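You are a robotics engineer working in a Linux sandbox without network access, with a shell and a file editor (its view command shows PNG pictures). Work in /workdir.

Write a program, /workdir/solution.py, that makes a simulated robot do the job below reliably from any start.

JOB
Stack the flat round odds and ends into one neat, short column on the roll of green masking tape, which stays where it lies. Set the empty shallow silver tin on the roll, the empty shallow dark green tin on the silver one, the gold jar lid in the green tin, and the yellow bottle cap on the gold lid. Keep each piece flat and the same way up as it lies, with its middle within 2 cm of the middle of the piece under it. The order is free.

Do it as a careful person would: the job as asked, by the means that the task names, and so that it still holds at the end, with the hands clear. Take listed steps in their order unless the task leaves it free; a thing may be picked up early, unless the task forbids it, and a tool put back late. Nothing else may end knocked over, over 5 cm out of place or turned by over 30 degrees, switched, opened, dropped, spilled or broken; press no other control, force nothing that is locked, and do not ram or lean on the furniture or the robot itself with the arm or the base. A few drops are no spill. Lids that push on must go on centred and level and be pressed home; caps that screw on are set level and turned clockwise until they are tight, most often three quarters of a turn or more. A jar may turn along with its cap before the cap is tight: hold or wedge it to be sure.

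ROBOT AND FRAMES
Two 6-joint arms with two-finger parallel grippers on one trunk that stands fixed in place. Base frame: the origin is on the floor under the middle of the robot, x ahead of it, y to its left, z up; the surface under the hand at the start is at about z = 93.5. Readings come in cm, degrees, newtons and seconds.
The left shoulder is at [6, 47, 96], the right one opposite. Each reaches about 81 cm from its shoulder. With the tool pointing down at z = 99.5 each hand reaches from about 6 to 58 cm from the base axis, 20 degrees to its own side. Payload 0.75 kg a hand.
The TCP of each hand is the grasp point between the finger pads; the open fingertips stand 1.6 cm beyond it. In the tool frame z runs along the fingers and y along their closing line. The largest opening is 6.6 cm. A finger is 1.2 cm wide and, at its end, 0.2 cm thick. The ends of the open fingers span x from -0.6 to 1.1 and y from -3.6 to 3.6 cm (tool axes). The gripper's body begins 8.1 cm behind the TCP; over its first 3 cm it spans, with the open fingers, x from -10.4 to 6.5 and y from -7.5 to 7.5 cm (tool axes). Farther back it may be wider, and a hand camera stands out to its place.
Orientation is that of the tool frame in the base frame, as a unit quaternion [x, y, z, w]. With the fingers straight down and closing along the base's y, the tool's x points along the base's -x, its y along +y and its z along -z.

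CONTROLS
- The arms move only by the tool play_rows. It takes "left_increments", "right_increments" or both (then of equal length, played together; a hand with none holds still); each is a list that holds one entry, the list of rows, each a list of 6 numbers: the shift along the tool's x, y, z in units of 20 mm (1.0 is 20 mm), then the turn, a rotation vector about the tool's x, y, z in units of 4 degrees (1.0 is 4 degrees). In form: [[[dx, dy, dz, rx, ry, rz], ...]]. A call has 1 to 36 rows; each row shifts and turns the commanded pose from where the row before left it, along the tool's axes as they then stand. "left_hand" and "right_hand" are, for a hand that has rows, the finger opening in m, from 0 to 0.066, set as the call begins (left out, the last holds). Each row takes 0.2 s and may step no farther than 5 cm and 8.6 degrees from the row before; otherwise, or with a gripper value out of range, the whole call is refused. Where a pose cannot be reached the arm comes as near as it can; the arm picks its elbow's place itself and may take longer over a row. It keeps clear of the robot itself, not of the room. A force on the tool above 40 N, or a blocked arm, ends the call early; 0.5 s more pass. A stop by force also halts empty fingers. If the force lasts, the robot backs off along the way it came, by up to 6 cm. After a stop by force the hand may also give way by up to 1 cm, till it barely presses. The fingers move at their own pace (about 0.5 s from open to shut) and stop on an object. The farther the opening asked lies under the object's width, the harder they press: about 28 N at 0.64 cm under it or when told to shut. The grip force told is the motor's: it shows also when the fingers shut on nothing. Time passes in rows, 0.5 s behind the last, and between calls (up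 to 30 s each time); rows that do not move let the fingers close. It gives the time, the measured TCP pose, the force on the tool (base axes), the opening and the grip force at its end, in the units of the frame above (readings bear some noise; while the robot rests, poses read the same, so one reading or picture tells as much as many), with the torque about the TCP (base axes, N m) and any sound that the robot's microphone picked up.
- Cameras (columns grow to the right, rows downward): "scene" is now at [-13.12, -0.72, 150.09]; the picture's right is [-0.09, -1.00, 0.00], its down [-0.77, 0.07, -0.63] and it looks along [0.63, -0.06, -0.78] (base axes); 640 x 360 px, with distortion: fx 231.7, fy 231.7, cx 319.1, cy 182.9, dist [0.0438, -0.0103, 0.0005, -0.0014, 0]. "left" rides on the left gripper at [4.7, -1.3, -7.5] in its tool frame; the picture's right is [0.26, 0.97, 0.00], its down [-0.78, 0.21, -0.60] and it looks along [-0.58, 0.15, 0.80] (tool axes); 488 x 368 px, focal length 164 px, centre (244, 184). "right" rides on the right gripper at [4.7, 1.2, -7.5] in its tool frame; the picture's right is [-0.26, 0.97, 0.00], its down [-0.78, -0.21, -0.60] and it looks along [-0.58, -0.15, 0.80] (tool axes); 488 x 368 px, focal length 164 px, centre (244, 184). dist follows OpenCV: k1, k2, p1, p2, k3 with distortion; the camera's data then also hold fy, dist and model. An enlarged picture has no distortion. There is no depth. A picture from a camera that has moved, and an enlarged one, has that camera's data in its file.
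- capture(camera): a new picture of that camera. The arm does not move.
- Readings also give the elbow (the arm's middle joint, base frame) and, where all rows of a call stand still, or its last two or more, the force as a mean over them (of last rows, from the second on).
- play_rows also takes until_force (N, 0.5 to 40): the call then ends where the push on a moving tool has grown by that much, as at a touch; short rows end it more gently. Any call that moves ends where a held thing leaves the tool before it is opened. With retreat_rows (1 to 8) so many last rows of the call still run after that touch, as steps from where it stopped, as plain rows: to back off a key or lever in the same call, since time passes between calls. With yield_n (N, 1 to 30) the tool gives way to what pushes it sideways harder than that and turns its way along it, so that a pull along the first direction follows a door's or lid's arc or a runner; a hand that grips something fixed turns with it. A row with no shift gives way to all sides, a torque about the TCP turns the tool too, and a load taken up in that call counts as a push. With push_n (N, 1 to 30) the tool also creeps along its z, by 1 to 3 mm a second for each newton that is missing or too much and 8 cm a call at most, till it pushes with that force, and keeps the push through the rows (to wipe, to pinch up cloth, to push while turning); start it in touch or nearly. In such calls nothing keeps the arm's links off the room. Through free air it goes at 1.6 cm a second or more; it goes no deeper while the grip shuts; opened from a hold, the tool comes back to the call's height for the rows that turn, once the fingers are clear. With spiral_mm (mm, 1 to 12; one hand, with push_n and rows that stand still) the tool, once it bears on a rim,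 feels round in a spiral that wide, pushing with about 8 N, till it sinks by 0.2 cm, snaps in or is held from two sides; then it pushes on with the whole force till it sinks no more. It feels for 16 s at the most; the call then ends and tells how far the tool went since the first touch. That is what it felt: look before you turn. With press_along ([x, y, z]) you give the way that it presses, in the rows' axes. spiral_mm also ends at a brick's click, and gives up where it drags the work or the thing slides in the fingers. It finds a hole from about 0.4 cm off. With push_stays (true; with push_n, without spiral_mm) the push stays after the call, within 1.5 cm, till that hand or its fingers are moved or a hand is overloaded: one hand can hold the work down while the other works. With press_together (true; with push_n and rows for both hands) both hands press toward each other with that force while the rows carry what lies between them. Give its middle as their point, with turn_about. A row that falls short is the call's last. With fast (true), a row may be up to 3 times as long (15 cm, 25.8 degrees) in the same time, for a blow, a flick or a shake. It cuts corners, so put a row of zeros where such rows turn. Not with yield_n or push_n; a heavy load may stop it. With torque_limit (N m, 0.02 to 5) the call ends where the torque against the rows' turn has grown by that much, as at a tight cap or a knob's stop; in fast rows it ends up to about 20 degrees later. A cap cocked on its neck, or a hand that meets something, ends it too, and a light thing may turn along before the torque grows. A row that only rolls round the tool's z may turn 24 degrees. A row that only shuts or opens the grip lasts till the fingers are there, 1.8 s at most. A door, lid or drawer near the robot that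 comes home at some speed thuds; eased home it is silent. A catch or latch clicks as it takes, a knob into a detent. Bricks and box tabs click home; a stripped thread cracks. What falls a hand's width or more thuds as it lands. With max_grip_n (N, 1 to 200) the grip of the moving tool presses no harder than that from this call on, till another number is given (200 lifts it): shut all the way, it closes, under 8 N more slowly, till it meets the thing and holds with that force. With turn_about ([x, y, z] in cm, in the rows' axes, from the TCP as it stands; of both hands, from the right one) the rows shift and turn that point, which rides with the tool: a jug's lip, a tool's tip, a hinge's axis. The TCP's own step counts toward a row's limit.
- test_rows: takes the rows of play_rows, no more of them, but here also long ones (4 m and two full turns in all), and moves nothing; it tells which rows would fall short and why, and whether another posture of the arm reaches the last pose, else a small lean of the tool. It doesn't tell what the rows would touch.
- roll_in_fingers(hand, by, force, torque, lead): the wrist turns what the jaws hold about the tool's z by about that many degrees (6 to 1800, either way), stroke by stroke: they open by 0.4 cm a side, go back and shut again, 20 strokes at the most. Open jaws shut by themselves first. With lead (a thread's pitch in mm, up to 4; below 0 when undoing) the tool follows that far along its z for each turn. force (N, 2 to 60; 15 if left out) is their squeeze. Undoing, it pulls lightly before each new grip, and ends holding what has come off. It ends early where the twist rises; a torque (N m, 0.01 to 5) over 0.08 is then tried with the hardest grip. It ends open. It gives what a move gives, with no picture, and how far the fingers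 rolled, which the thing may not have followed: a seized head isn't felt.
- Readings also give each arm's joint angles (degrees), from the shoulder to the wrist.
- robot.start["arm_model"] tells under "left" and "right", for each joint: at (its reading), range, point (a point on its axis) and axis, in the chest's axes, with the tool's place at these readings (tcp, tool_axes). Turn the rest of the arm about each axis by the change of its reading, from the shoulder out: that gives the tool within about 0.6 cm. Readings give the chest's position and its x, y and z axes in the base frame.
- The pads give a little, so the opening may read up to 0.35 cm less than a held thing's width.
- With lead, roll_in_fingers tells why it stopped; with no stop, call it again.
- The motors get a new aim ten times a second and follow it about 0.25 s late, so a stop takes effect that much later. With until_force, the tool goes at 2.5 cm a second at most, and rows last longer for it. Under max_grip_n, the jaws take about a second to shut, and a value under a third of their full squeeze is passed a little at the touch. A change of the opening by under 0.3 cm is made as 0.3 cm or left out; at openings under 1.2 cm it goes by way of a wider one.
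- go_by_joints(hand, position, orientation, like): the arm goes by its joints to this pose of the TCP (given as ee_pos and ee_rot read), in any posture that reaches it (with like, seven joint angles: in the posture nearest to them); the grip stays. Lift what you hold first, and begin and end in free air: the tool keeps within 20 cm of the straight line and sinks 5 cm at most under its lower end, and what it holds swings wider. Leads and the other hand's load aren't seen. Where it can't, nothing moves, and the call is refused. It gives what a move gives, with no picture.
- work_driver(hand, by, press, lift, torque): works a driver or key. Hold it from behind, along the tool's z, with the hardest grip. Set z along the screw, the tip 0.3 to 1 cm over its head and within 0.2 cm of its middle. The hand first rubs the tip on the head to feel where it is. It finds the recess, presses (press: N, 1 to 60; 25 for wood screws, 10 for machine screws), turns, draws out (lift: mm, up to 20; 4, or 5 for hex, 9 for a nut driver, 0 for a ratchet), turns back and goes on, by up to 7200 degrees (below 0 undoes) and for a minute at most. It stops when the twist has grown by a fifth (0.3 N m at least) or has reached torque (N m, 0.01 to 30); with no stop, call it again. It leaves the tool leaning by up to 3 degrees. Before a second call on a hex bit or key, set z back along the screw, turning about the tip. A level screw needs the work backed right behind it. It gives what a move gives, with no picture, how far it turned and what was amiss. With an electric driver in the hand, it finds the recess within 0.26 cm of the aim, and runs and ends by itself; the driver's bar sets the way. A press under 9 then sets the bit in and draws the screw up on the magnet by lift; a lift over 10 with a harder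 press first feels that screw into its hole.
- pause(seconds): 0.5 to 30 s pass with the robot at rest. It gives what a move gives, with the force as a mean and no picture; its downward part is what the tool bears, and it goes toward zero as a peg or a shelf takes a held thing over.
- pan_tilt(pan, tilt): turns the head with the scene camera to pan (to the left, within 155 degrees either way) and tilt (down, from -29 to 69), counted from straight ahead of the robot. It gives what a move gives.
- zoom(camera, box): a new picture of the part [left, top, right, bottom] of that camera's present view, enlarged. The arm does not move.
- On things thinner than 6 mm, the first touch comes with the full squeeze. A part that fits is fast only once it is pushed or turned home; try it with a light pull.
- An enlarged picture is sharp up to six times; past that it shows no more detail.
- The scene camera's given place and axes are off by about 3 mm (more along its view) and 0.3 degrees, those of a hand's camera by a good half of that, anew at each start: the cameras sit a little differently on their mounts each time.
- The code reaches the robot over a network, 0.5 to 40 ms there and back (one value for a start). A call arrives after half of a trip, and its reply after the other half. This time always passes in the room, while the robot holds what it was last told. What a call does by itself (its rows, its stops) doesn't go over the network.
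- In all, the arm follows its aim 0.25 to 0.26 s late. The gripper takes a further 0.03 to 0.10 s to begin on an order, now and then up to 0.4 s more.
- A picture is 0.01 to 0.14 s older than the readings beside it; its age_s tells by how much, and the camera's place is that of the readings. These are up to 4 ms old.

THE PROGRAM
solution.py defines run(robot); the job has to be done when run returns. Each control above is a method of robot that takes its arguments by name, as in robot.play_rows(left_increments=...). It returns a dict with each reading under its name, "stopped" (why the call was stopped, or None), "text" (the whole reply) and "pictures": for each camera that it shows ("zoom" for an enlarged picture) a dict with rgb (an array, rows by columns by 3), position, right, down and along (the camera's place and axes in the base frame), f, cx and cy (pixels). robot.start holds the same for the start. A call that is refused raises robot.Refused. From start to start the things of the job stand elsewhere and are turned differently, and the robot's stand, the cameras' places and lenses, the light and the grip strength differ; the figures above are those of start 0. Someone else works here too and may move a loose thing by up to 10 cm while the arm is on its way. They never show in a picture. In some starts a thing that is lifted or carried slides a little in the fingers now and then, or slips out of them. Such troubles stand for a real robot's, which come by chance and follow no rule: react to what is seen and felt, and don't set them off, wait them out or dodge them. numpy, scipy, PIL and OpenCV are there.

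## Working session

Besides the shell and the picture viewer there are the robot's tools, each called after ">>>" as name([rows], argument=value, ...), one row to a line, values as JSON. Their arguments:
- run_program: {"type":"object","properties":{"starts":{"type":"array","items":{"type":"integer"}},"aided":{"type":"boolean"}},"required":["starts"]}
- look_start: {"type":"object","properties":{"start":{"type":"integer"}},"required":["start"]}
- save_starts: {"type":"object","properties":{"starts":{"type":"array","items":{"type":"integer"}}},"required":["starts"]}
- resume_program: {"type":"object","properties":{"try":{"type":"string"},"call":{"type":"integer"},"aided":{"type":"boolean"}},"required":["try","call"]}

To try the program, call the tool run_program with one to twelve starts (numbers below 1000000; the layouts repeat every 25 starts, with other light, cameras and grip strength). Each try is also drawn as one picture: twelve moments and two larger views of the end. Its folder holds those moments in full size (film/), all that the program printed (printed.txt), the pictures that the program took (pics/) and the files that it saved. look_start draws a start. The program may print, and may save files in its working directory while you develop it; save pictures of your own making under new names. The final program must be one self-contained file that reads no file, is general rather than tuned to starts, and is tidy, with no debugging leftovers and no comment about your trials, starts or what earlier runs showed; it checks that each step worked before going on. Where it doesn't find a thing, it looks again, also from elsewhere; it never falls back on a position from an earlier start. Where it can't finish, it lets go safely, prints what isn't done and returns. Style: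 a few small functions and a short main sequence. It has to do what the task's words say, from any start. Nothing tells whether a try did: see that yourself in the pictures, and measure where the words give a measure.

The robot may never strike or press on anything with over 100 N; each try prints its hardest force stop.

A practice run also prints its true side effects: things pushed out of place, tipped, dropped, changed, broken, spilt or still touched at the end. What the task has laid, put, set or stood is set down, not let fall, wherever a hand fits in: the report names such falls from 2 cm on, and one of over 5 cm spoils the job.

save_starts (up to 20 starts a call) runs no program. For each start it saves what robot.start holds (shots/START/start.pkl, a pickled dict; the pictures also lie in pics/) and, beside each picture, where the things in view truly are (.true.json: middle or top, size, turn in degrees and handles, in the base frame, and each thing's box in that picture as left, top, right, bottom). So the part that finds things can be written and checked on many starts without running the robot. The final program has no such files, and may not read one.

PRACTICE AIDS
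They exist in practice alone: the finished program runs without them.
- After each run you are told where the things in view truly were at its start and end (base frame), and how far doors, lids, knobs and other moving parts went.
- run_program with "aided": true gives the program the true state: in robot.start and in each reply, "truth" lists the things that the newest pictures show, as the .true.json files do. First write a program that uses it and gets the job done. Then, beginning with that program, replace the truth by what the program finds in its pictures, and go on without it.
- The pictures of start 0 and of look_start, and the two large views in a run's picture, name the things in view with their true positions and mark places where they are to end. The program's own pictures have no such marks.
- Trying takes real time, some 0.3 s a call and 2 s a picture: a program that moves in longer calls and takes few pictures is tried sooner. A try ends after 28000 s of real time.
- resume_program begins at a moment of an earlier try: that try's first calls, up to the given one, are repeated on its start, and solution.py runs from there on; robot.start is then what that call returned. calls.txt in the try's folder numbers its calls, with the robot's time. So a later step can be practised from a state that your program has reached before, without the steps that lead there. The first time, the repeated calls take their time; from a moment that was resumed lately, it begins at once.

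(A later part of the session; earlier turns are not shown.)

```bash
cd /workdir && sed -n 330,1000p solution.py | head -c 29000
```

```text
    return np.linalg.norm((tint - KINDS[name].tint) / KINDS[name].spread, axis=-1).astype(np.float32)


def on_deck(image, view, name, pose):
    """The image's values over the middle of the piece's deck."""
    deck = disc(0.6 * KINDS[name].radius, 16) + KINDS[name].deck * UP
    return sample(image, view.project(apply(pose, deck))[None])[0]


def has_colour(view, name, pose):
    """Whether the piece's deck, lying at this pose, shows its own colour, not another's or the bench's."""
    tint = np.median(on_deck(bench_tints(view), view, name, pose), axis=0)
    rivals = [colour_miss(key, tint) + 0.5 for key in COLUMN[1:]] + [np.linalg.norm(tint[1:]) / 0.075, 4.0]
    return colour_miss(name, tint) < min(rivals)


def is_upturned(view, name, pose):
    """Whether the lid or the cap shows the edges of its hollow where its smooth top belongs."""
    edges = on_deck(cv2.GaussianBlur(view.grain, (0, 0), 3.0), view, name, pose)
    return name in LIDS and np.linalg.norm(edges, axis=1).mean() > HOLLOW


def patches(match, name):
    """The places where the map has a patch of the piece's size and shape; the clearest first."""
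    radius = KINDS[name].radius
    inside = ring_mean(match, 4.3 if name == "tape" else 0, radius - 0.2)
    scores = inside - 0.7 * ring_mean(match, radius + 1.0, radius + 2.5)
    peaks = np.argwhere((scores == cv2.dilate(scores, np.ones((21, 21)))) & (scores > 0.15))
    return [pose_of(map_grid(TABLE)[tuple(peak)]) for peak in sorted(peaks, key=lambda peak: -scores[tuple(peak)])[:4]]


def candidates(view, name):
    """Where on the bench the piece may lie, going by its colour."""
    match = np.exp(-0.5 * colour_miss(name, bench_tints(view)) ** 2) * (view.mask == 0)
    return patches(sample(match, view.project(map_grid(TABLE + KINDS[name].height))), name)


def changes(before, view, name):
    """Where on the bench the piece may lie, going by what has changed since an earlier view."""
    grid = map_grid(TABLE + KINDS[name].height)
    old, new = (sample(bench_tints(each), each.project(grid)) for each in (before, view))
    return patches(1 - np.exp(-0.5 * (((new - old) / (0.25, 0.06, 0.09)) ** 2).sum(2)), name)


def free_room(view, things):
    """A map of the distance to the bench's edge or to anything on it other than the given things."""
    image = bench_tints(view)
    busy = cv2.GaussianBlur(np.linalg.norm(view.grain, axis=2), (0, 0), 2.5) > 0.3
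    bare = ((abs(image) < (0.4, 0.06, 0.08)).all(2) & ~busy).astype(np.uint8)
    for name, pose in things.items():
        rim = (KINDS[name].radius + 1.2) * circle(24)
        hull = view.project(apply(pose, np.vstack([rim, rim + KINDS[name].height * UP])))
        cv2.fillConvexPoly(bare, cv2.convexHull(hull.astype(np.int32)), 1)
    bare = cv2.morphologyEx(sample(bare, view.project(map_grid(TABLE))), cv2.MORPH_CLOSE, np.ones((11, 11)))
    return cv2.distanceTransform(np.pad(bare, 1), cv2.DIST_L2, 5)[1:-1, 1:-1] * MAP_STEP


def map_value(image, points):
    cells = ((points[..., :2] - [MAP_X[0], MAP_Y[0]]) / MAP_STEP).round().astype(int)
    cells = np.clip(cells, 0, np.array(image.shape) - 1)
    return image[cells[..., 0], cells[..., 1]]


class Head:
    def __init__(self, robot):
        self.robot, self.wide = robot, None
        self.rise = None        # how much higher the camera sits than it is said to

    def turn(self, pan):
        self.robot.pan_tilt(pan=pan, tilt=46)
        self.robot.pause(seconds=0.5)
        self.wide = self.view_of(self.robot.capture(camera="scene")["pictures"]["scene"])
        if self.rise is None:
            self.calibrate()

    def view_of(self, picture):
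        view = View(picture)
        view.pose = raised(view.pose, self.rise or 0.0)
        return view

    def calibrate(self):
        """Find the camera's height from how large the tape looks."""
        for guess in candidates(self.overview(), "tape"):
            pose, agreement = fit_piece(self.close_up(guess[:3, 3]), "tape", guess, {}, 0.9, 0)
            if agreement > FOUND:
                self.rise = TABLE - pose[2, 3]
                self.wide.pose = raised(self.wide.pose, self.rise)
                return

    def zoom(self, pixel, half_angle):
        size = np.array(self.wide.mask.shape[::-1])
        half = np.minimum(self.wide.focal * np.tan(np.radians(half_angle)) * size / size[0], size / 2)
        pixel = np.clip(pixel, half, size - half)
        box = [int(round(value)) for value in (*(pixel - half), *(pixel + half))]
        return self.view_of(self.robot.zoom(camera="scene", box=box)["pictures"]["zoom"])

    def overview(self):
        return self.zoom(self.wide.centre, 39)

    def close_up(self, point):
        return self.zoom(self.wide.project(point), 12)


def seat_of(name, pose):
    """Where the next piece belongs on this one."""
    return pose_of(pose[:3, 3] + KINDS[name].seat * UP)


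def fit_column(view, known, count):
    """The first count pieces fitted as a column, and how much of the picture that explains.

    A piece that bears another shows little of itself, so it is sought both at and around its known
    place, and the fit that best suits the whole column counts.
    """
    column = {"tape": known["tape"]}
    for below, name in zip(COLUMN, COLUMN[1:count]):
        column[name] = pose_of(known.get(name, seat_of(below, column[below]))[:3, 3])
    for index, name in reversed(list(enumerate(column))):
        above = {key: column[key] for key in COLUMN[index + 1:count]}
        turn = (3, 3, 0) if 0 < index == count - 1 else 0
        fits = [fit_piece(view, name, column[name], above, (shift, shift, 0), turn)
                for shift in ((0.12, 0.3, 0.8) if above else (0.8,))]
        column[name], agreement = max(fits, key=lambda fit: view.evidence({**column, name: fit[0]}, {}))
        if agreement < (SEEN if above else FOUND):
            return {}, 0.0
    return column, view.evidence(column, {})


def fit_fallen(view, close, name, spot, others):
    """Poses, level or leaning, in which the piece may rest on the line of sight to the spot."""
    eye = view.pose[:3, 3]
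    for lift in (0, 3, 6):
        pose = pose_of(spot[:3, 3] + lift * (eye - spot[:3, 3]) / (eye[2] - TABLE))
        for picture, shift, turn in ((view, 0.8, 15), (close, 0.5, 10), (close, 0.3, 5)):
            pose, _ = fit_piece(picture, name, pose, others, (shift, shift, 0), (turn, turn, 0))
            pose = at_rest(name, pose, eye, others)
        if close.agreement(name, pose, others) > FOUND:
            yield pose


class Scene:
    """The poses of the pieces in view, which of them form the column, and the free room on the bench."""

    def __init__(self, head):
        self.head, self.things, self.column, self.room = head, {}, {}, None
        self.view = None        # the head camera's last view of the whole bench
        self.last_seen = {}     # like things, but with the pieces that another now covers
        self.handled = {}       # the pieces that a hand has lifted, each with the view from before
        self.askew = None       # a loose piece that does not lie flat on the bench
        self.upturned = None    # a piece that has landed upside down

    def survey(self, pan):
        self.head.turn(pan)
        self.view, self.askew, self.upturned = self.head.overview(), None, None
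        self.things = self.read_column(self.view)
        if self.things:
            self.read_loose(self.view)
            self.last_seen.update(self.things)
            if self.wanted() in self.handled and self.wanted() not in self.column:
                self.read_fallen(self.view, self.wanted())
            self.room = free_room(self.view, self.things)

    def read_column(self, view):
        """The column where it last stood or, failing that, wherever the tape is found."""
        for known in filter(None, [self.column, *({"tape": guess} for guess in candidates(view, "tape"))]):
            close, fits = self.head.close_up(known["tape"][:3, 3] + 3.5 * UP), []
            for count, top in enumerate(COLUMN, 1):
                if top == "tape" or top in self.handled:
                    column, score = fit_column(close, known, count)
                    if column and (top == "tape" or has_colour(view, top, column[top])):
                        fits.append((score, column, top))
            if fits:
                _, self.column, top = max(fits, key=lambda fit: fit[0])
                if set(self.handled) <= set(self.column) and is_upturned(close, top, self.column[top]):
                    self.upturned = top
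                return dict(self.column)
        return {}

    def read_loose(self, view):
        """Add the missing pieces that the view shows lying flat on the bench."""
        for name in [name for name in COLUMN if name not in self.things]:
            fits = [fit_piece(view, name, guess, self.things, (0.8, 0.8, 0), 0) for guess in candidates(view, name)
                    if all(offset(guess, pose) > KINDS[key].radius for key, pose in self.things.items())]
            pose, agreement = max(fits, key=lambda fit: fit[1], default=(None, 0))
            if agreement > FOUND:
                self.things[name] = pose

    def read_fallen(self, view, name):
        """Look closely at a piece that has left a hand, as it may lean or lie on something."""
        others, fits = {key: pose for key, pose in self.last_seen.items() if key != name}, []
        for spot in [self.things[name]] if name in self.things else changes(self.handled[name], view, name):
            close = self.head.close_up(spot[:3, 3])
            fits += [(close.evidence({name: pose}, others), pose, close)
                     for pose in fit_fallen(view, close, name, spot, others)]
        if fits:
            _, pose, close = max(fits, key=lambda fit: fit[0])
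            if is_upturned(close, name, pose):
                self.upturned = name
            if name not in self.things or tilt(pose) > FLAT or pose[2, 3] > TABLE + 0.7:
                self.things[name], self.askew = pose, name

    def has_moved(self, name):
        """Whether the head camera now sees the piece somewhere beside its place."""
        place, others = self.things[name], self.others(name)
        close = self.head.close_up(place[:3, 3])
        if close.agreement(name, place, others) > SEEN:
            return False
        pose, agreement = fit_piece(close, name, place, others, (2.0, 2.0, 0), 0)
        return agreement > FOUND and offset(pose, place) > 0.7

    def others(self, name):
        return {key: pose for key, pose in self.things.items() if key != name}

    def lift_off(self, name):
        """The piece's pose, which the scene forgets."""
        self.handled.setdefault(name, self.view)
        self.column.pop(name, None)
        return self.things.pop(name)

    def wanted(self):
        """The lowest piece that does not yet lie flat and centred on the column, or None."""
        if "tape" not in self.things:
            return "tape"
        for below, name, above in zip(COLUMN, COLUMN[1:], COLUMN[2:] + [None]):
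            if name not in self.column or name == self.upturned or tilt(self.column[name]) > FLAT:
                return name
            if offset(self.column[name], self.column[below]) > (CENTRED if above in self.column else NEAT):
                return name
        return None

    def sees_wanted(self):
        return self.wanted() in (None, *self.things)


# ---------------------------------------------------------------- the arms

class Arm:
    def __init__(self, robot, side):
        self.robot, self.side, self.state = robot, side, robot.start
        model = robot.start["arm_model"][side]
        shoulder, elbow, wrist = np.array(model["point"])[[1, 3, 5]]
        self.shoulder = shoulder + robot.start["chest position"]
        self.span = np.linalg.norm(elbow - shoulder) + np.linalg.norm(wrist - elbow)
        self.hand = np.linalg.norm(model["tcp"] - wrist)
        self.aim = self.reading()       # the commanded pose
        self.error = np.eye(4)          # the true tool pose, seen from the one that is read
        self.mount = np.linalg.inv(self.aim) @ camera_pose(robot.start["pictures"][side])
        self.mount_support = 0.0
        self.reserve = 3.5              # the stretch that plans try to leave the arm
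        self.held, self.in_hand, self.taken_at = None, None, None
        self.parked = False

    def reading(self):
        rotation = Rotation.from_quat(self.state[f"{self.side}_ee_rot"]).as_matrix()
        return pose_of(self.state[f"{self.side}_ee_pos"], rotation)

    def pose(self):
        return self.reading() @ self.error

    def lag(self):
        """From the command to the reading; it points upward once the hand presses down on something."""
        return (self.reading() - self.aim)[:3, 3]

    def opening(self):
        return self.state[f"{self.side}_grip_width"]

    def holds(self):
        return self.held is not None and self.opening() > 0.1

    def reach(self, pose):
        """From the shoulder to the wrist."""
        return pose[:3, 3] - self.hand * pose[:3, 2] - self.shoulder

    def stretch(self, pose):
        """How many cm the arm lacks to being straight at this pose."""
        return self.span - np.linalg.norm(self.reach(pose))

    def lifts(self, pose):
        """The angles by which the shoulder and the elbow hold the hand up at this pose."""
        bend = np.arccos(min(1 - self.stretch(pose) / self.span, 1))
        return np.degrees([np.arcsin(unit(self.reach(pose))[2]) + bend, -2 * bend])

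    def pitched(self, pose, angle, pivot):
        """The pose turned upward in the arm's plane."""
        axis = unit(np.cross(self.reach(pose), UP))
        return motion(np.concatenate([np.zeros(3), np.radians(angle) * axis]), pivot) @ pose

    def play(self, rows, **options):
        for first in range(0, len(rows), 36):
            self.state = self.robot.play_rows(**{f"{self.side}_increments": [rows[first:first + 36]]}, **options)
            if self.state["stopped"]:
                self.aim = self.reading()
                if "force" in self.state["stopped"]:    # a nearly straight arm reads its friction as a push
                    self.reserve = min(self.reserve + 1.5, 6.5)
                raise Retry(f"the {self.side} arm stopped: {self.state['stopped']}")

    def steer(self, aims, pace):
        """Lead the commanded pose through the aims, pace cm a row, and let the arm settle."""
        rows = []
        for aim in aims:
            shift = aim[:3, 3] - self.aim[:3, 3]
            turn = Rotation.from_matrix(self.aim[:3, :3].T @ aim[:3, :3]).as_rotvec()
            count = int(max(np.linalg.norm(shift) / pace, np.degrees(np.linalg.norm(turn)) / 5)) + 1
            for row in range(count):
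                axes = self.aim[:3, :3] @ Rotation.from_rotvec(turn * row / count).as_matrix()
                rows.append([*(shift @ axes / count / 2), *(np.degrees(turn) / count / 4)])
            self.aim = aim
        self.parked = False
        self.play(rows + [[0.0] * 6] * 3)

    def travel(self, *goals, pace=2.0):
        """Through the goals, or up to the shoulder's slack above them; those out of reach are drawn in."""
        aims = [goal @ np.linalg.inv(self.error) for goal in goals]
        for aim in aims:
            while self.stretch(aim) < 1.2:
                aim[:3, 3] -= 0.2 * unit(self.reach(aim) * [1, 1, 0])
        self.steer([self.pitched(aim, SLACK, self.shoulder) for aim in aims], pace)

    def nudge(self, goal):
        """Move the command by what the hand lacks to the goal.

        A shoulder or elbow that is asked to rise sticks in its friction, which lets the hand sink.
        So the tool's pitch gives a little wherever that spares them from rising.
        """
        now = self.pose()
        aim = pose_of(self.aim[:3, 3] + goal[:3, 3] - now[:3, 3], goal[:3, :3] @ now[:3, :3].T @ self.aim[:3, :3])
        options = [(angle, self.pitched(aim, angle, aim[:3, 3])) for angle in np.linspace(-4, 4, 81)]
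        costs = [0.05 * abs(angle) + np.clip(self.lifts(option) - self.lifts(self.aim), 0, None) @ [1, 0.3]
                 for angle, option in options]
        self.steer([options[np.argmin(costs)][1]], 0.5)

    def sink_to(self, goal):
        """Close in on the goal from above, to a millimetre or two or until the hand bears on something."""
        for _ in range(4):
            miss = goal[:3, 3] - self.pose()[:3, 3]
            if np.linalg.norm(miss[:2]) < 0.18 and miss[2] > -0.13:
                break
            self.nudge(raised(goal, -max(miss[2], 0)))
            if self.lag()[2] > 0.35:
                self.ease(-0.3 * UP)
                break
        if self.pose()[2, 3] > goal[2, 3] + 0.8:
            raise Retry(f"something is in the way of the {self.side} hand")

    def touch_down(self, goal):
        """Lower the hand to the goal and on until it bears on something, then keep it from sagging."""
        free = self.lag()
        self.nudge(goal)
        while self.lag()[2] < free[2] + 0.2 and self.pose()[2, 3] > goal[2, 3] - 1.0:
            self.nudge(raised(goal, self.pose()[2, 3] - goal[2, 3] - 0.25))
        self.ease(free - 0.25 * UP)

    def ease(self, lag):
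        """Take back what the hand presses with, given its lag in free air."""
        self.steer([pose_of(self.lag() - lag) @ self.aim], 0.5)

    def cross_to(self, goal, level):
        """Up to the level, across and on to the goal, leaving the shoulder ready to go down."""
        now = self.pose()
        self.travel(raised(now, max(level - now[2, 3], 0)), raised(goal, max(level - goal[2, 3], 0)), goal)
        slack = self.aim[2, 3] - self.reading()[2, 3] - 0.7
        if slack > 0.3:
            angle = np.degrees(slack / np.linalg.norm(goal[:3, 3] - self.shoulder))
            self.steer([self.pitched(self.aim, -angle, self.shoulder)], 0.7)

    def set_fingers(self, opening, force=200):
        self.play([[0.0] * 6] * 5, max_grip_n=force, **{f"{self.side}_hand": min(opening, 6.6) / 100})

    def park(self):
        if self.parked:
            return
        home = pose_of(self.shoulder + [24, 0, 22], tool_axes(0, 0))
        now = self.pose()
        if now[2, 3] < CLEAR - 1:
            self.travel(raised(now, CLEAR - now[2, 3]), pace=1.5)
        try:
            self.state = self.robot.go_by_joints(hand=self.side, position=home[:3, 3].tolist(),
                                                 orientation=Rotation.from_matrix(home[:3, :3]).as_quat().tolist())
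            self.aim = home
        except self.robot.Refused:
            self.travel(home)
        self.parked = True

    def snapshot(self):
        """The hand camera's view in tool axes, with the fingers masked."""
        view = View(self.robot.capture(camera=self.side)["pictures"][self.side])
        view.pose = self.mount
        if self.held is None:
            self.calibrate(view)
        for part in both_fingers(FINGER_BLADE, self.opening()) + both_fingers(FINGER_ROOT, self.opening()):
            cv2.fillConvexPoly(view.mask, cv2.convexHull(view.project(part).astype(np.int32)), 1)
        view.mask = cv2.dilate(view.mask, np.ones((7, 7)))
        return view

    def calibrate(self, view):
        """Find the camera's place on the hand from the fingers' edges; the clearest picture counts."""
        lines = np.vstack(both_fingers(FINGER_EDGES, self.opening()))
        counts = [20, 24, 5] * 2
        points = np.vstack([np.linspace(a, b, count) for (a, b), count in zip(lines, counts)])
        tangents = np.repeat(unit(lines[:, 1] - lines[:, 0]), counts, axis=0)
        move = search(view, lambda move: (apply(move, points), tangents), np.zeros(3), 0.25, 0)
        support = view.support(apply(move, points), tangents).mean()
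        if support > self.mount_support:
            self.mount = view.pose = np.linalg.inv(move) @ self.mount
            self.mount_support = support

    def check_grip(self, view):
        """Find how the piece now sits in the fingers, as it may have slid or dropped out."""
        fits = [fit_piece(view, self.held, self.in_hand, {}, 0.4, 6)]
        if fits[0][1] < FOUND:
            fits.append(fit_piece(view, self.held, self.in_hand, {}, 0.9, 15))
        in_hand, agreement = max(fits, key=lambda fit: fit[1])
        if agreement < SEEN or not self.holds():
            raise Retry(f"the {self.held} is not in the fingers")
        self.in_hand = in_hand

    def comes_along(self, place):
        """Whether the piece that was let go at this place has risen with the fingers."""
        view = self.snapshot()
        along, behind = (fit_piece(view, self.held, pose, {}, 0.3, 3)[1]
                         for pose in (self.in_hand, np.linalg.inv(self.pose()) @ place))
        return along > max(behind, FOUND)

    def look(self, things, doubt=AFTER_NUDGE):
        """Check the grip, and correct the hand's pose by the things in view."""
        view = self.snapshot()
        if self.held:
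            self.check_grip(view)
        view.pose, carried = self.pose() @ self.mount, self.carried()
        move = search(view, lambda move: view.outline({name: move @ pose for name, pose in things.items()}, carried),
                      self.pose()[:3, 3], *doubt)
        error = np.linalg.inv(self.reading()) @ np.linalg.inv(move) @ self.pose()
        seen = max(view.agreement(name, move @ pose, carried) for name, pose in things.items())
        if seen > FOUND and np.linalg.norm(error[:3, 3]) < MISREAD:
            self.error = error
        view.pose = self.pose() @ self.mount
        return view

    def carried(self):
        return {self.held: self.pose() @ self.in_hand} if self.held else {}


# ---------------------------------------------------------------- planning

Plan = namedtuple("Plan", "cost arm take put goal")


def grip_pose(name, piece, yaw, pitch, side):
    """The tool pose that takes a tin by its wall on one side, or another piece across its middle."""
    kind, axes = KINDS[name], tool_axes(yaw, pitch)
    position = side * (kind.radius - 0.03) * axes[:, 1] - axes @ PINCH
    position[2] = kind.tips - (axes @ TIP_CORNER)[2]
    lean = Rotation.align_vectors([piece[:3, 2]], [UP])[0].as_matrix()
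    return pose_of(piece[:3, 3], lean) @ pose_of(position, axes)


def hand_points(opening):
    blade = np.vstack([np.linspace(FINGER_BLADE[a], FINGER_BLADE[b], 6) for a, b in ((1, 5), (2, 4), (0, 6), (3, 7))])
    body = [(x, y, -8.1) for x in (-3.5, 0, 3.5) for y in np.linspace(-7.5, 7.5, 7)]
    camera = [(x, y, z) for x, z in ((5.3, -7.0), (6.6, -8.6)) for y in (-2.3, 0, 2.3)]
    return np.vstack([*both_fingers(np.vstack([blade, FINGER_ROOT]), opening), body, camera])


def clearance(points, things):
    gaps = [np.maximum(np.linalg.norm(points[:, :2] - pose[:2, 3], axis=1) - KINDS[name].radius,
                       points[:, 2] - pose[2, 3] - KINDS[name].height).min() for name, pose in things.items()]
    return min(gaps, default=np.inf)


def best_grip(arm, name, piece, pitch, side, obstacles, room):
    """The cost and tool pose of the best heading for the hand at this piece."""
    heading = np.degrees(np.arctan2(*(piece[:2, 3] - arm.shoulder[:2])[::-1]))
    shape, best = hand_points(KINDS[name].opening), (np.inf, None)
    for swing in range(-90, 91, 10):
        pose = grip_pose(name, piece, heading + swing, pitch, side)
        stretch = arm.stretch(raised(pose, 3))
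        points = apply(pose, shape)
        if stretch < 1.0 or points[:, 2].min() < TABLE + 0.1:
            continue
        gap = clearance(points, obstacles)
        cramped = np.clip(1.5 - map_value(room, points[points[:, 2] < TABLE + 6]), 0, None).sum()
        cost = (abs(swing) / 6 + 4 * max(arm.reserve - stretch, 0) ** 2 + 5 * max(2.5 - gap, 0) ** 2
                + 100 * (gap < 0.4) + min(cramped, 20))
        best = min(best, (cost, pose), key=lambda option: option[0])
    return best


def plan_move(arms, name, piece, goal, scene):
    """The best way for one arm to take the piece to the goal, or None."""
    at_piece, at_goal = ({key: pose for key, pose in scene.others(name).items() if offset(pose, place) > 2.5}
                         for place in (piece, goal))
    plans = []
    for arm in arms:
        for pitch in range(0, 46, 5):
            for side in (-1, 1) if name in TINS else (0,):
                take_cost, take = best_grip(arm, name, piece, pitch, side, at_piece, scene.room)
                put_cost, put = best_grip(arm, name, goal, pitch, side, at_goal, scene.room)
                if take is not None and put is not None:
                    far_side = 5 * (take[0, 3] > piece[0, 3] and side != 0)
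                    plans.append(Plan(take_cost + put_cost + far_side + ((pitch - 10) / 7) ** 2, arm, take, put, goal))
    return min(plans, key=lambda plan: plan.cost, default=None)


def plan_relay(arms, name, goal, scene):
    """A move to a bare spot of the bench from which the piece can go on to the goal, or None."""
    piece, spots = scene.things[name], map_grid(TABLE)[::10, ::10].reshape(-1, 3)
    gaps = map_value(scene.room, spots)
    for key, pose in scene.things.items():
        gaps = np.minimum(gaps, np.linalg.norm(spots[:, :2] - pose[:2, 3], axis=1) - KINDS[key].radius)
    gaps -= KINDS[name].radius
    farthest = np.max([np.linalg.norm(spots - arm.shoulder, axis=1) for arm in arms], axis=0)
    plans = []
    for index in np.argsort(farthest + 3 * np.clip(4 - gaps, 0, None) + 1000 * (gaps < 1))[:4]:
        spot = pose_of(spots[index])
        there, onward = plan_move(arms, name, piece, spot, scene), plan_move(arms, name, spot, goal, scene)
        if gaps[index] >= 1 and there and onward:
            plans.append(there._replace(cost=there.cost + onward.cost + 20))
    return min(plans, key=lambda plan: plan.cost, default=None)


def plan_step(arms, scene):
    """The piece to move next and how: onto the column, or off it if a piece under it lies wrong."""
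    wanted = scene.wanted()
    if wanted == scene.upturned:
        raise Retry(f"the {wanted} lies upside down")
    name, below = list(scene.column)[-1] if wanted in scene.column else wanted, COLUMN[COLUMN.index(wanted) - 1]
    goal = seat_of(below, scene.things[below])
    direct = plan_move(arms, name, scene.things[name], goal, scene) if name == wanted else None
    plans = [direct] if direct and direct.cost < 60 else [direct, plan_relay(arms, name, goal, scene)]
    if not any(plans):
        raise Retry(f"no arm can take the {name} to the column")
    return name, min(filter(None, plans), key=lambda plan: plan.cost)


# ---------------------------------------------------------------- taking and putting

def take(arm, name, grip, scene):
    kind, things, others = KINDS[name], scene.things, scene.others(name)
    above, askew = kind.height - kind.tips, name == scene.askew
    arm.set_fingers(kind.opening)
    arm.cross_to(raised(grip, above + (3.5 if askew else 2.0)), CLEAR)
    if scene.has_moved(name):
        raise Retry(f"the {name} has been moved")
    for stage, height in enumerate((above + 1.6, above + 0.6, 0.35, 0.0)):
        unsure = askew and stage == 0
        view = arm.look(others if unsure else things, AFTER_NUDGE if stage else AFTER_TRAVEL)
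        doubt = (0.7, (8, 8, 0)) if unsure else ((0.2, 0.2, 0), 0)
        piece, agreement = fit_piece(view, name, things[name], others, *doubt)
        if agreement < SEEN:
            raise Retry(f"the {name} is not where it was")
        grip, things[name] = piece @ np.linalg.inv(things[name]) @ grip, piece
        arm.sink_to(pose_of(height * piece[:3, 2]) @ grip)
    arm.in_hand = np.linalg.inv(arm.pose()) @ scene.lift_off(name)
    arm.held, arm.taken_at = name, (arm.pose(), arm.error)
    arm.set_fingers(0, kind.squeeze)
    if not arm.holds():
        raise Retry(f"the fingers missed the {name}")
    arm.travel(raised(arm.pose(), 1.5), pace=0.7)
    arm.look(others)


def release_pose(arm, put, goal):
    """The tool pose near put that holds the piece level at the goal."""
    level = Rotation.align_vectors([UP], [put[:3, :3] @ arm.in_hand[:3, 2]])[0].as_matrix()
    axes = level @ put[:3, :3]
    return pose_of(goal[:3, 3] - axes @ arm.in_hand[:3, 3], axes)


def highest_between(name, start, goal, scene):
    """The highest top that the piece passes over on its way."""
    path, radius = np.linspace(start[:3, 3], goal[:3, 3], 40), KINDS[name].radius
    tops = [pose[2, 3] + KINDS[key].height for key, pose in scene.things.items()
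            if np.linalg.norm(path[:, :2] - pose[:2, 3], axis=1).min() < radius + KINDS[key].radius + 2.5]
    cluttered = map_value(scene.room, path[5:-5]).min() < radius - 0.5
    return max(tops + [TABLE + 9 * cluttered])


def put_down(arm, put, goal, scene):
    name, things = arm.held, scene.things
    beneath = [key for key, pose in things.items() if offset(pose, goal) < 2.5]
    rim = max([things[key][2, 3] + KINDS[key].height for key in beneath], defa
```

```bash
cd /workdir && python3 -c "
from PIL import Image
p='runs/034_start11217/pics/'
ims=[Image.open(p+n).convert('RGB') for n in ('047_zoom.png','063_left.png','076_zoom.png','078_zoom.png')]
ims=[i.resize((600,int(600*i.height/i.width))) for i in ims]
W=Image.new('RGB',(1200,800))
for k,i in enumerate(ims): W.paste(i,((k%2)*600,(k//2)*455))
W.save('slip_11217.png')
"; sed -n '/^def put_down/,$p' solution.py
```

```text
def put_down(arm, put, goal, scene):
    name, things = arm.held, scene.things
    beneath = [key for key, pose in things.items() if offset(pose, goal) < 2.5]
    rim = max([things[key][2, 3] + KINDS[key].height for key in beneath], default=TABLE) - goal[2, 3]
    hover = raised(release_pose(arm, put, goal), rim + 1.6)
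    climb = highest_between(name, arm.carried()[name], goal, scene) - goal[2, 3] - rim
    arm.cross_to(hover, hover[2, 3] + climb)
    for stage, height in enumerate((rim + 1.3, *([rim + 0.5] if rim > 0.3 else []), 0.5)):
        view = arm.look(things, AFTER_NUDGE if stage else AFTER_CARRY)
        blockers = {**things, **arm.carried()}
        if stage == 0 and beneath and max(view.agreement(key, things[key], blockers) for key in beneath) < SEEN:
            raise Retry("the column is not where it was")
        arm.sink_to(raised(release_pose(arm, put, goal), height))
    arm.look(things)
    arm.touch_down(release_pose(arm, put, goal))
    let_go(arm)


def let_go(arm):
    """Part the fingers and lift them off the piece.

    Their backs can wedge in a tin's rim and lift it. Then the tin is lowered to just over its seat
    and freed by shutting the fingers, which part again from there.
    """
    kind, grip, place = KINDS[arm.held], arm.pose(), arm.carried()[arm.held]
    for height in (0.35, 0.7):
        arm.set_fingers(arm.opening() + kind.release)
        arm.travel(raised(arm.pose(), 2.5), pace=0.7)
        if not arm.comes_along(place):
            arm.held = None
            return
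        arm.sink_to(raised(grip, 1.2))
        arm.sink_to(raised(grip, height))
        arm.set_fingers(0, kind.squeeze)
    raise Retry(f"the {arm.held} does not come off the fingers")


def withdraw(arm):
    """Set whatever the hand still holds back where it came from, and park the arm."""
    if arm.held:
        arm.set_fingers(0, KINDS[arm.held].squeeze)
    if arm.holds():
        grip, arm.error = arm.taken_at
        arm.cross_to(raised(grip, 2.0), max(arm.pose()[2, 3], grip[2, 3]) + 1.5)
        arm.nudge(raised(grip, 1.0))
        arm.touch_down(grip)
        let_go(arm)
    arm.held = None
    arm.park()


# ---------------------------------------------------------------- the job

def look_from_above(arm, scene):
    """Search for loose pieces with the hand's camera, from beside and over the column."""
    toward = unit((scene.things["tape"][:3, 3] - arm.shoulder) * [1, 1, 0])
    axes = tool_axes(np.degrees(np.arctan2(toward[1], toward[0])), 0)
    arm.set_fingers(6.6)
    arm.travel(pose_of(scene.things["tape"][:3, 3] - 6 * toward + 18 * UP, axes))
    scene.read_loose(arm.look(scene.things, AFTER_TRAVEL))
    arm.park()


def look_around(arms, scene):
    """Look from one place after another until the column and the piece it wants are seen."""
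    for pan in (0, 20, -20):
        scene.survey(pan)
        if scene.sees_wanted():
            return
    for arm in arms if scene.things else ():
        look_from_above(arm, scene)
        if scene.sees_wanted():
            return
    raise Retry(f"the {scene.wanted()} is not to be seen")


def run(robot):
    arms = [Arm(robot, side) for side in ("left", "right")]
    scene = Scene(Head(robot))
    for moves_left in range(MOVES, -1, -1):
        try:
            for arm in arms:
                withdraw(arm)
            look_around(arms, scene)
            if scene.wanted() is None:
                print("The column is complete.")
                return
            if moves_left:
                name, plan = plan_step(arms, scene)
                take(plan.arm, name, plan.take, scene)
                put_down(plan.arm, plan.put, plan.goal, scene)
        except (Retry, robot.Refused) as trouble:
            print("Looking again:", trouble)
    print(f"Not done: the column is not right from the {scene.wanted()} up.")
```

View /workdir/slip_11217.png

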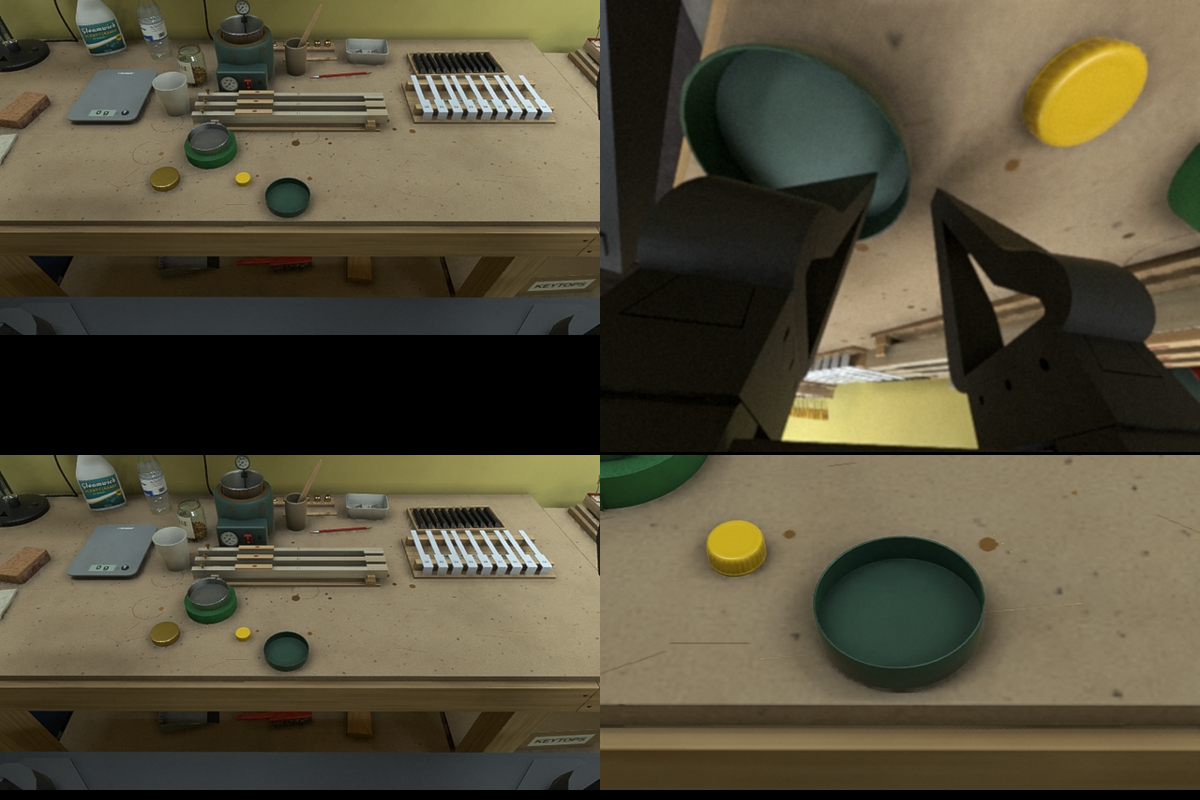

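>>> run_program(starts=[11324])

```text
start 11324: the program ran to its end; ended at 197 s after 151 calls; force stops 0; side effects: none; picture: runs/035_start11324/film.png
truly, at the start (base frame, cm): tin of key leads middle [34.6, 28.7, 94.5], turned 62.0 degrees; masking tape middle [42.0, 0.0, 94.7], turned -90.0 degrees; green tin middle [32.6, -27.5, 94.5], turned -10.0 degrees; lid middle [33.0, 8.0, 94.2], turned -90.0 degrees; lid middle [33.0, -8.0, 94.1], turned -90.0 degrees; loose bare key middle [50.5, -17.3, 97.3], turned -90.0 degrees; loose bare key middle [53.8, -17.3, 97.3], turned -90.0 degrees; mixing cup middle [57.0, 11.0, 97.8], turned -90.0 degrees; key cradle middle [53.8, -18.5, 95.1], turned -90.0 degrees; kitchen scale tare button middle [53.4, 22.5, 95.4], slid to -0.0 (shut 0.0, open 0.2); loose bare key middle [57.1, -17.3, 97.3], turned -90.0 degrees; glue pot switch middle [61.4, -6.7, 98.2], turned to -14.0 degrees (shut -14.0, open 14.0); kitchen scale middle [62.0, 28.0, 94.4], turned -90.0 degrees; jar of glue pearls middle [68.4, 8.4, 98.9], turned 25.0 degrees
truly, at the end (base frame, cm): tin of key leads middle [42.0, 0.0, 97.0], turned 35.0 degrees; masking tape middle [42.0, 0.0, 94.7], turned -90.0 degrees; green tin middle [42.2, 0.0, 99.0], turned 16.0 degrees; lid middle [42.1, -0.2, 99.1], turned -86.0 degrees; lid middle [42.2, -0.2, 100.5], turned -91.0 degrees; polishing rag middle [36.2, 54.5, 93.8], its own corners [[25.1, 63.2, 93.8], [27.8, 43.5, 94.1], [47.3, 46.1, 93.9], [44.9, 65.5, 93.8]], 100% lying open; sanding block middle [55.0, 48.0, 95.0], turned -10.0 degrees; white keytop middle [60.0, -50.0, 95.6], turned -90.0 degrees; white keytop middle [60.0, -53.5, 95.6], turned -90.0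 degrees; white keytop middle [60.0, -57.0, 95.6], turned -90.0 degrees; white keytop middle [60.0, -60.5, 95.6], turned -90.0 degrees; white keytop middle [60.0, -64.0, 95.6], turned -90.0 degrees; kitchen scale tare button middle [53.4, 22.5, 95.4], slid to -0.0 (shut 0.0, open 0.2); white keytop middle [60.0, -67.5, 95.6], turned -90.0 degrees; loose bare key middle [50.5, -17.3, 97.3], turned -90.0 degrees; keytop rack middle [59.7, -64.0, 95.0], turned -90.0 degrees
truly, parts that move: kitchen scale tare button slides from 0 (shut) to 2 (open) mm: -0 at the start, -0 to -0 on the way, -0 at the end; glue pot switch turns from -14 (shut) to 14 (open) degrees: -14 at the start, -14 to -14 on the way, -14 at the end
The column is complete.
```

```bash
cd /workdir && cmp core.py solution.py && cmp solution.py runs/033_start10003/solution.py && cmp solution.py runs/034_start11217/solution.py && echo unchanged; grep -nE "open\(|imread|imwrite|pickle|truth|np\.load|np\.save" solution.py || echo "no file access, no truth"
```

```text
unchanged
no file access, no truth
```

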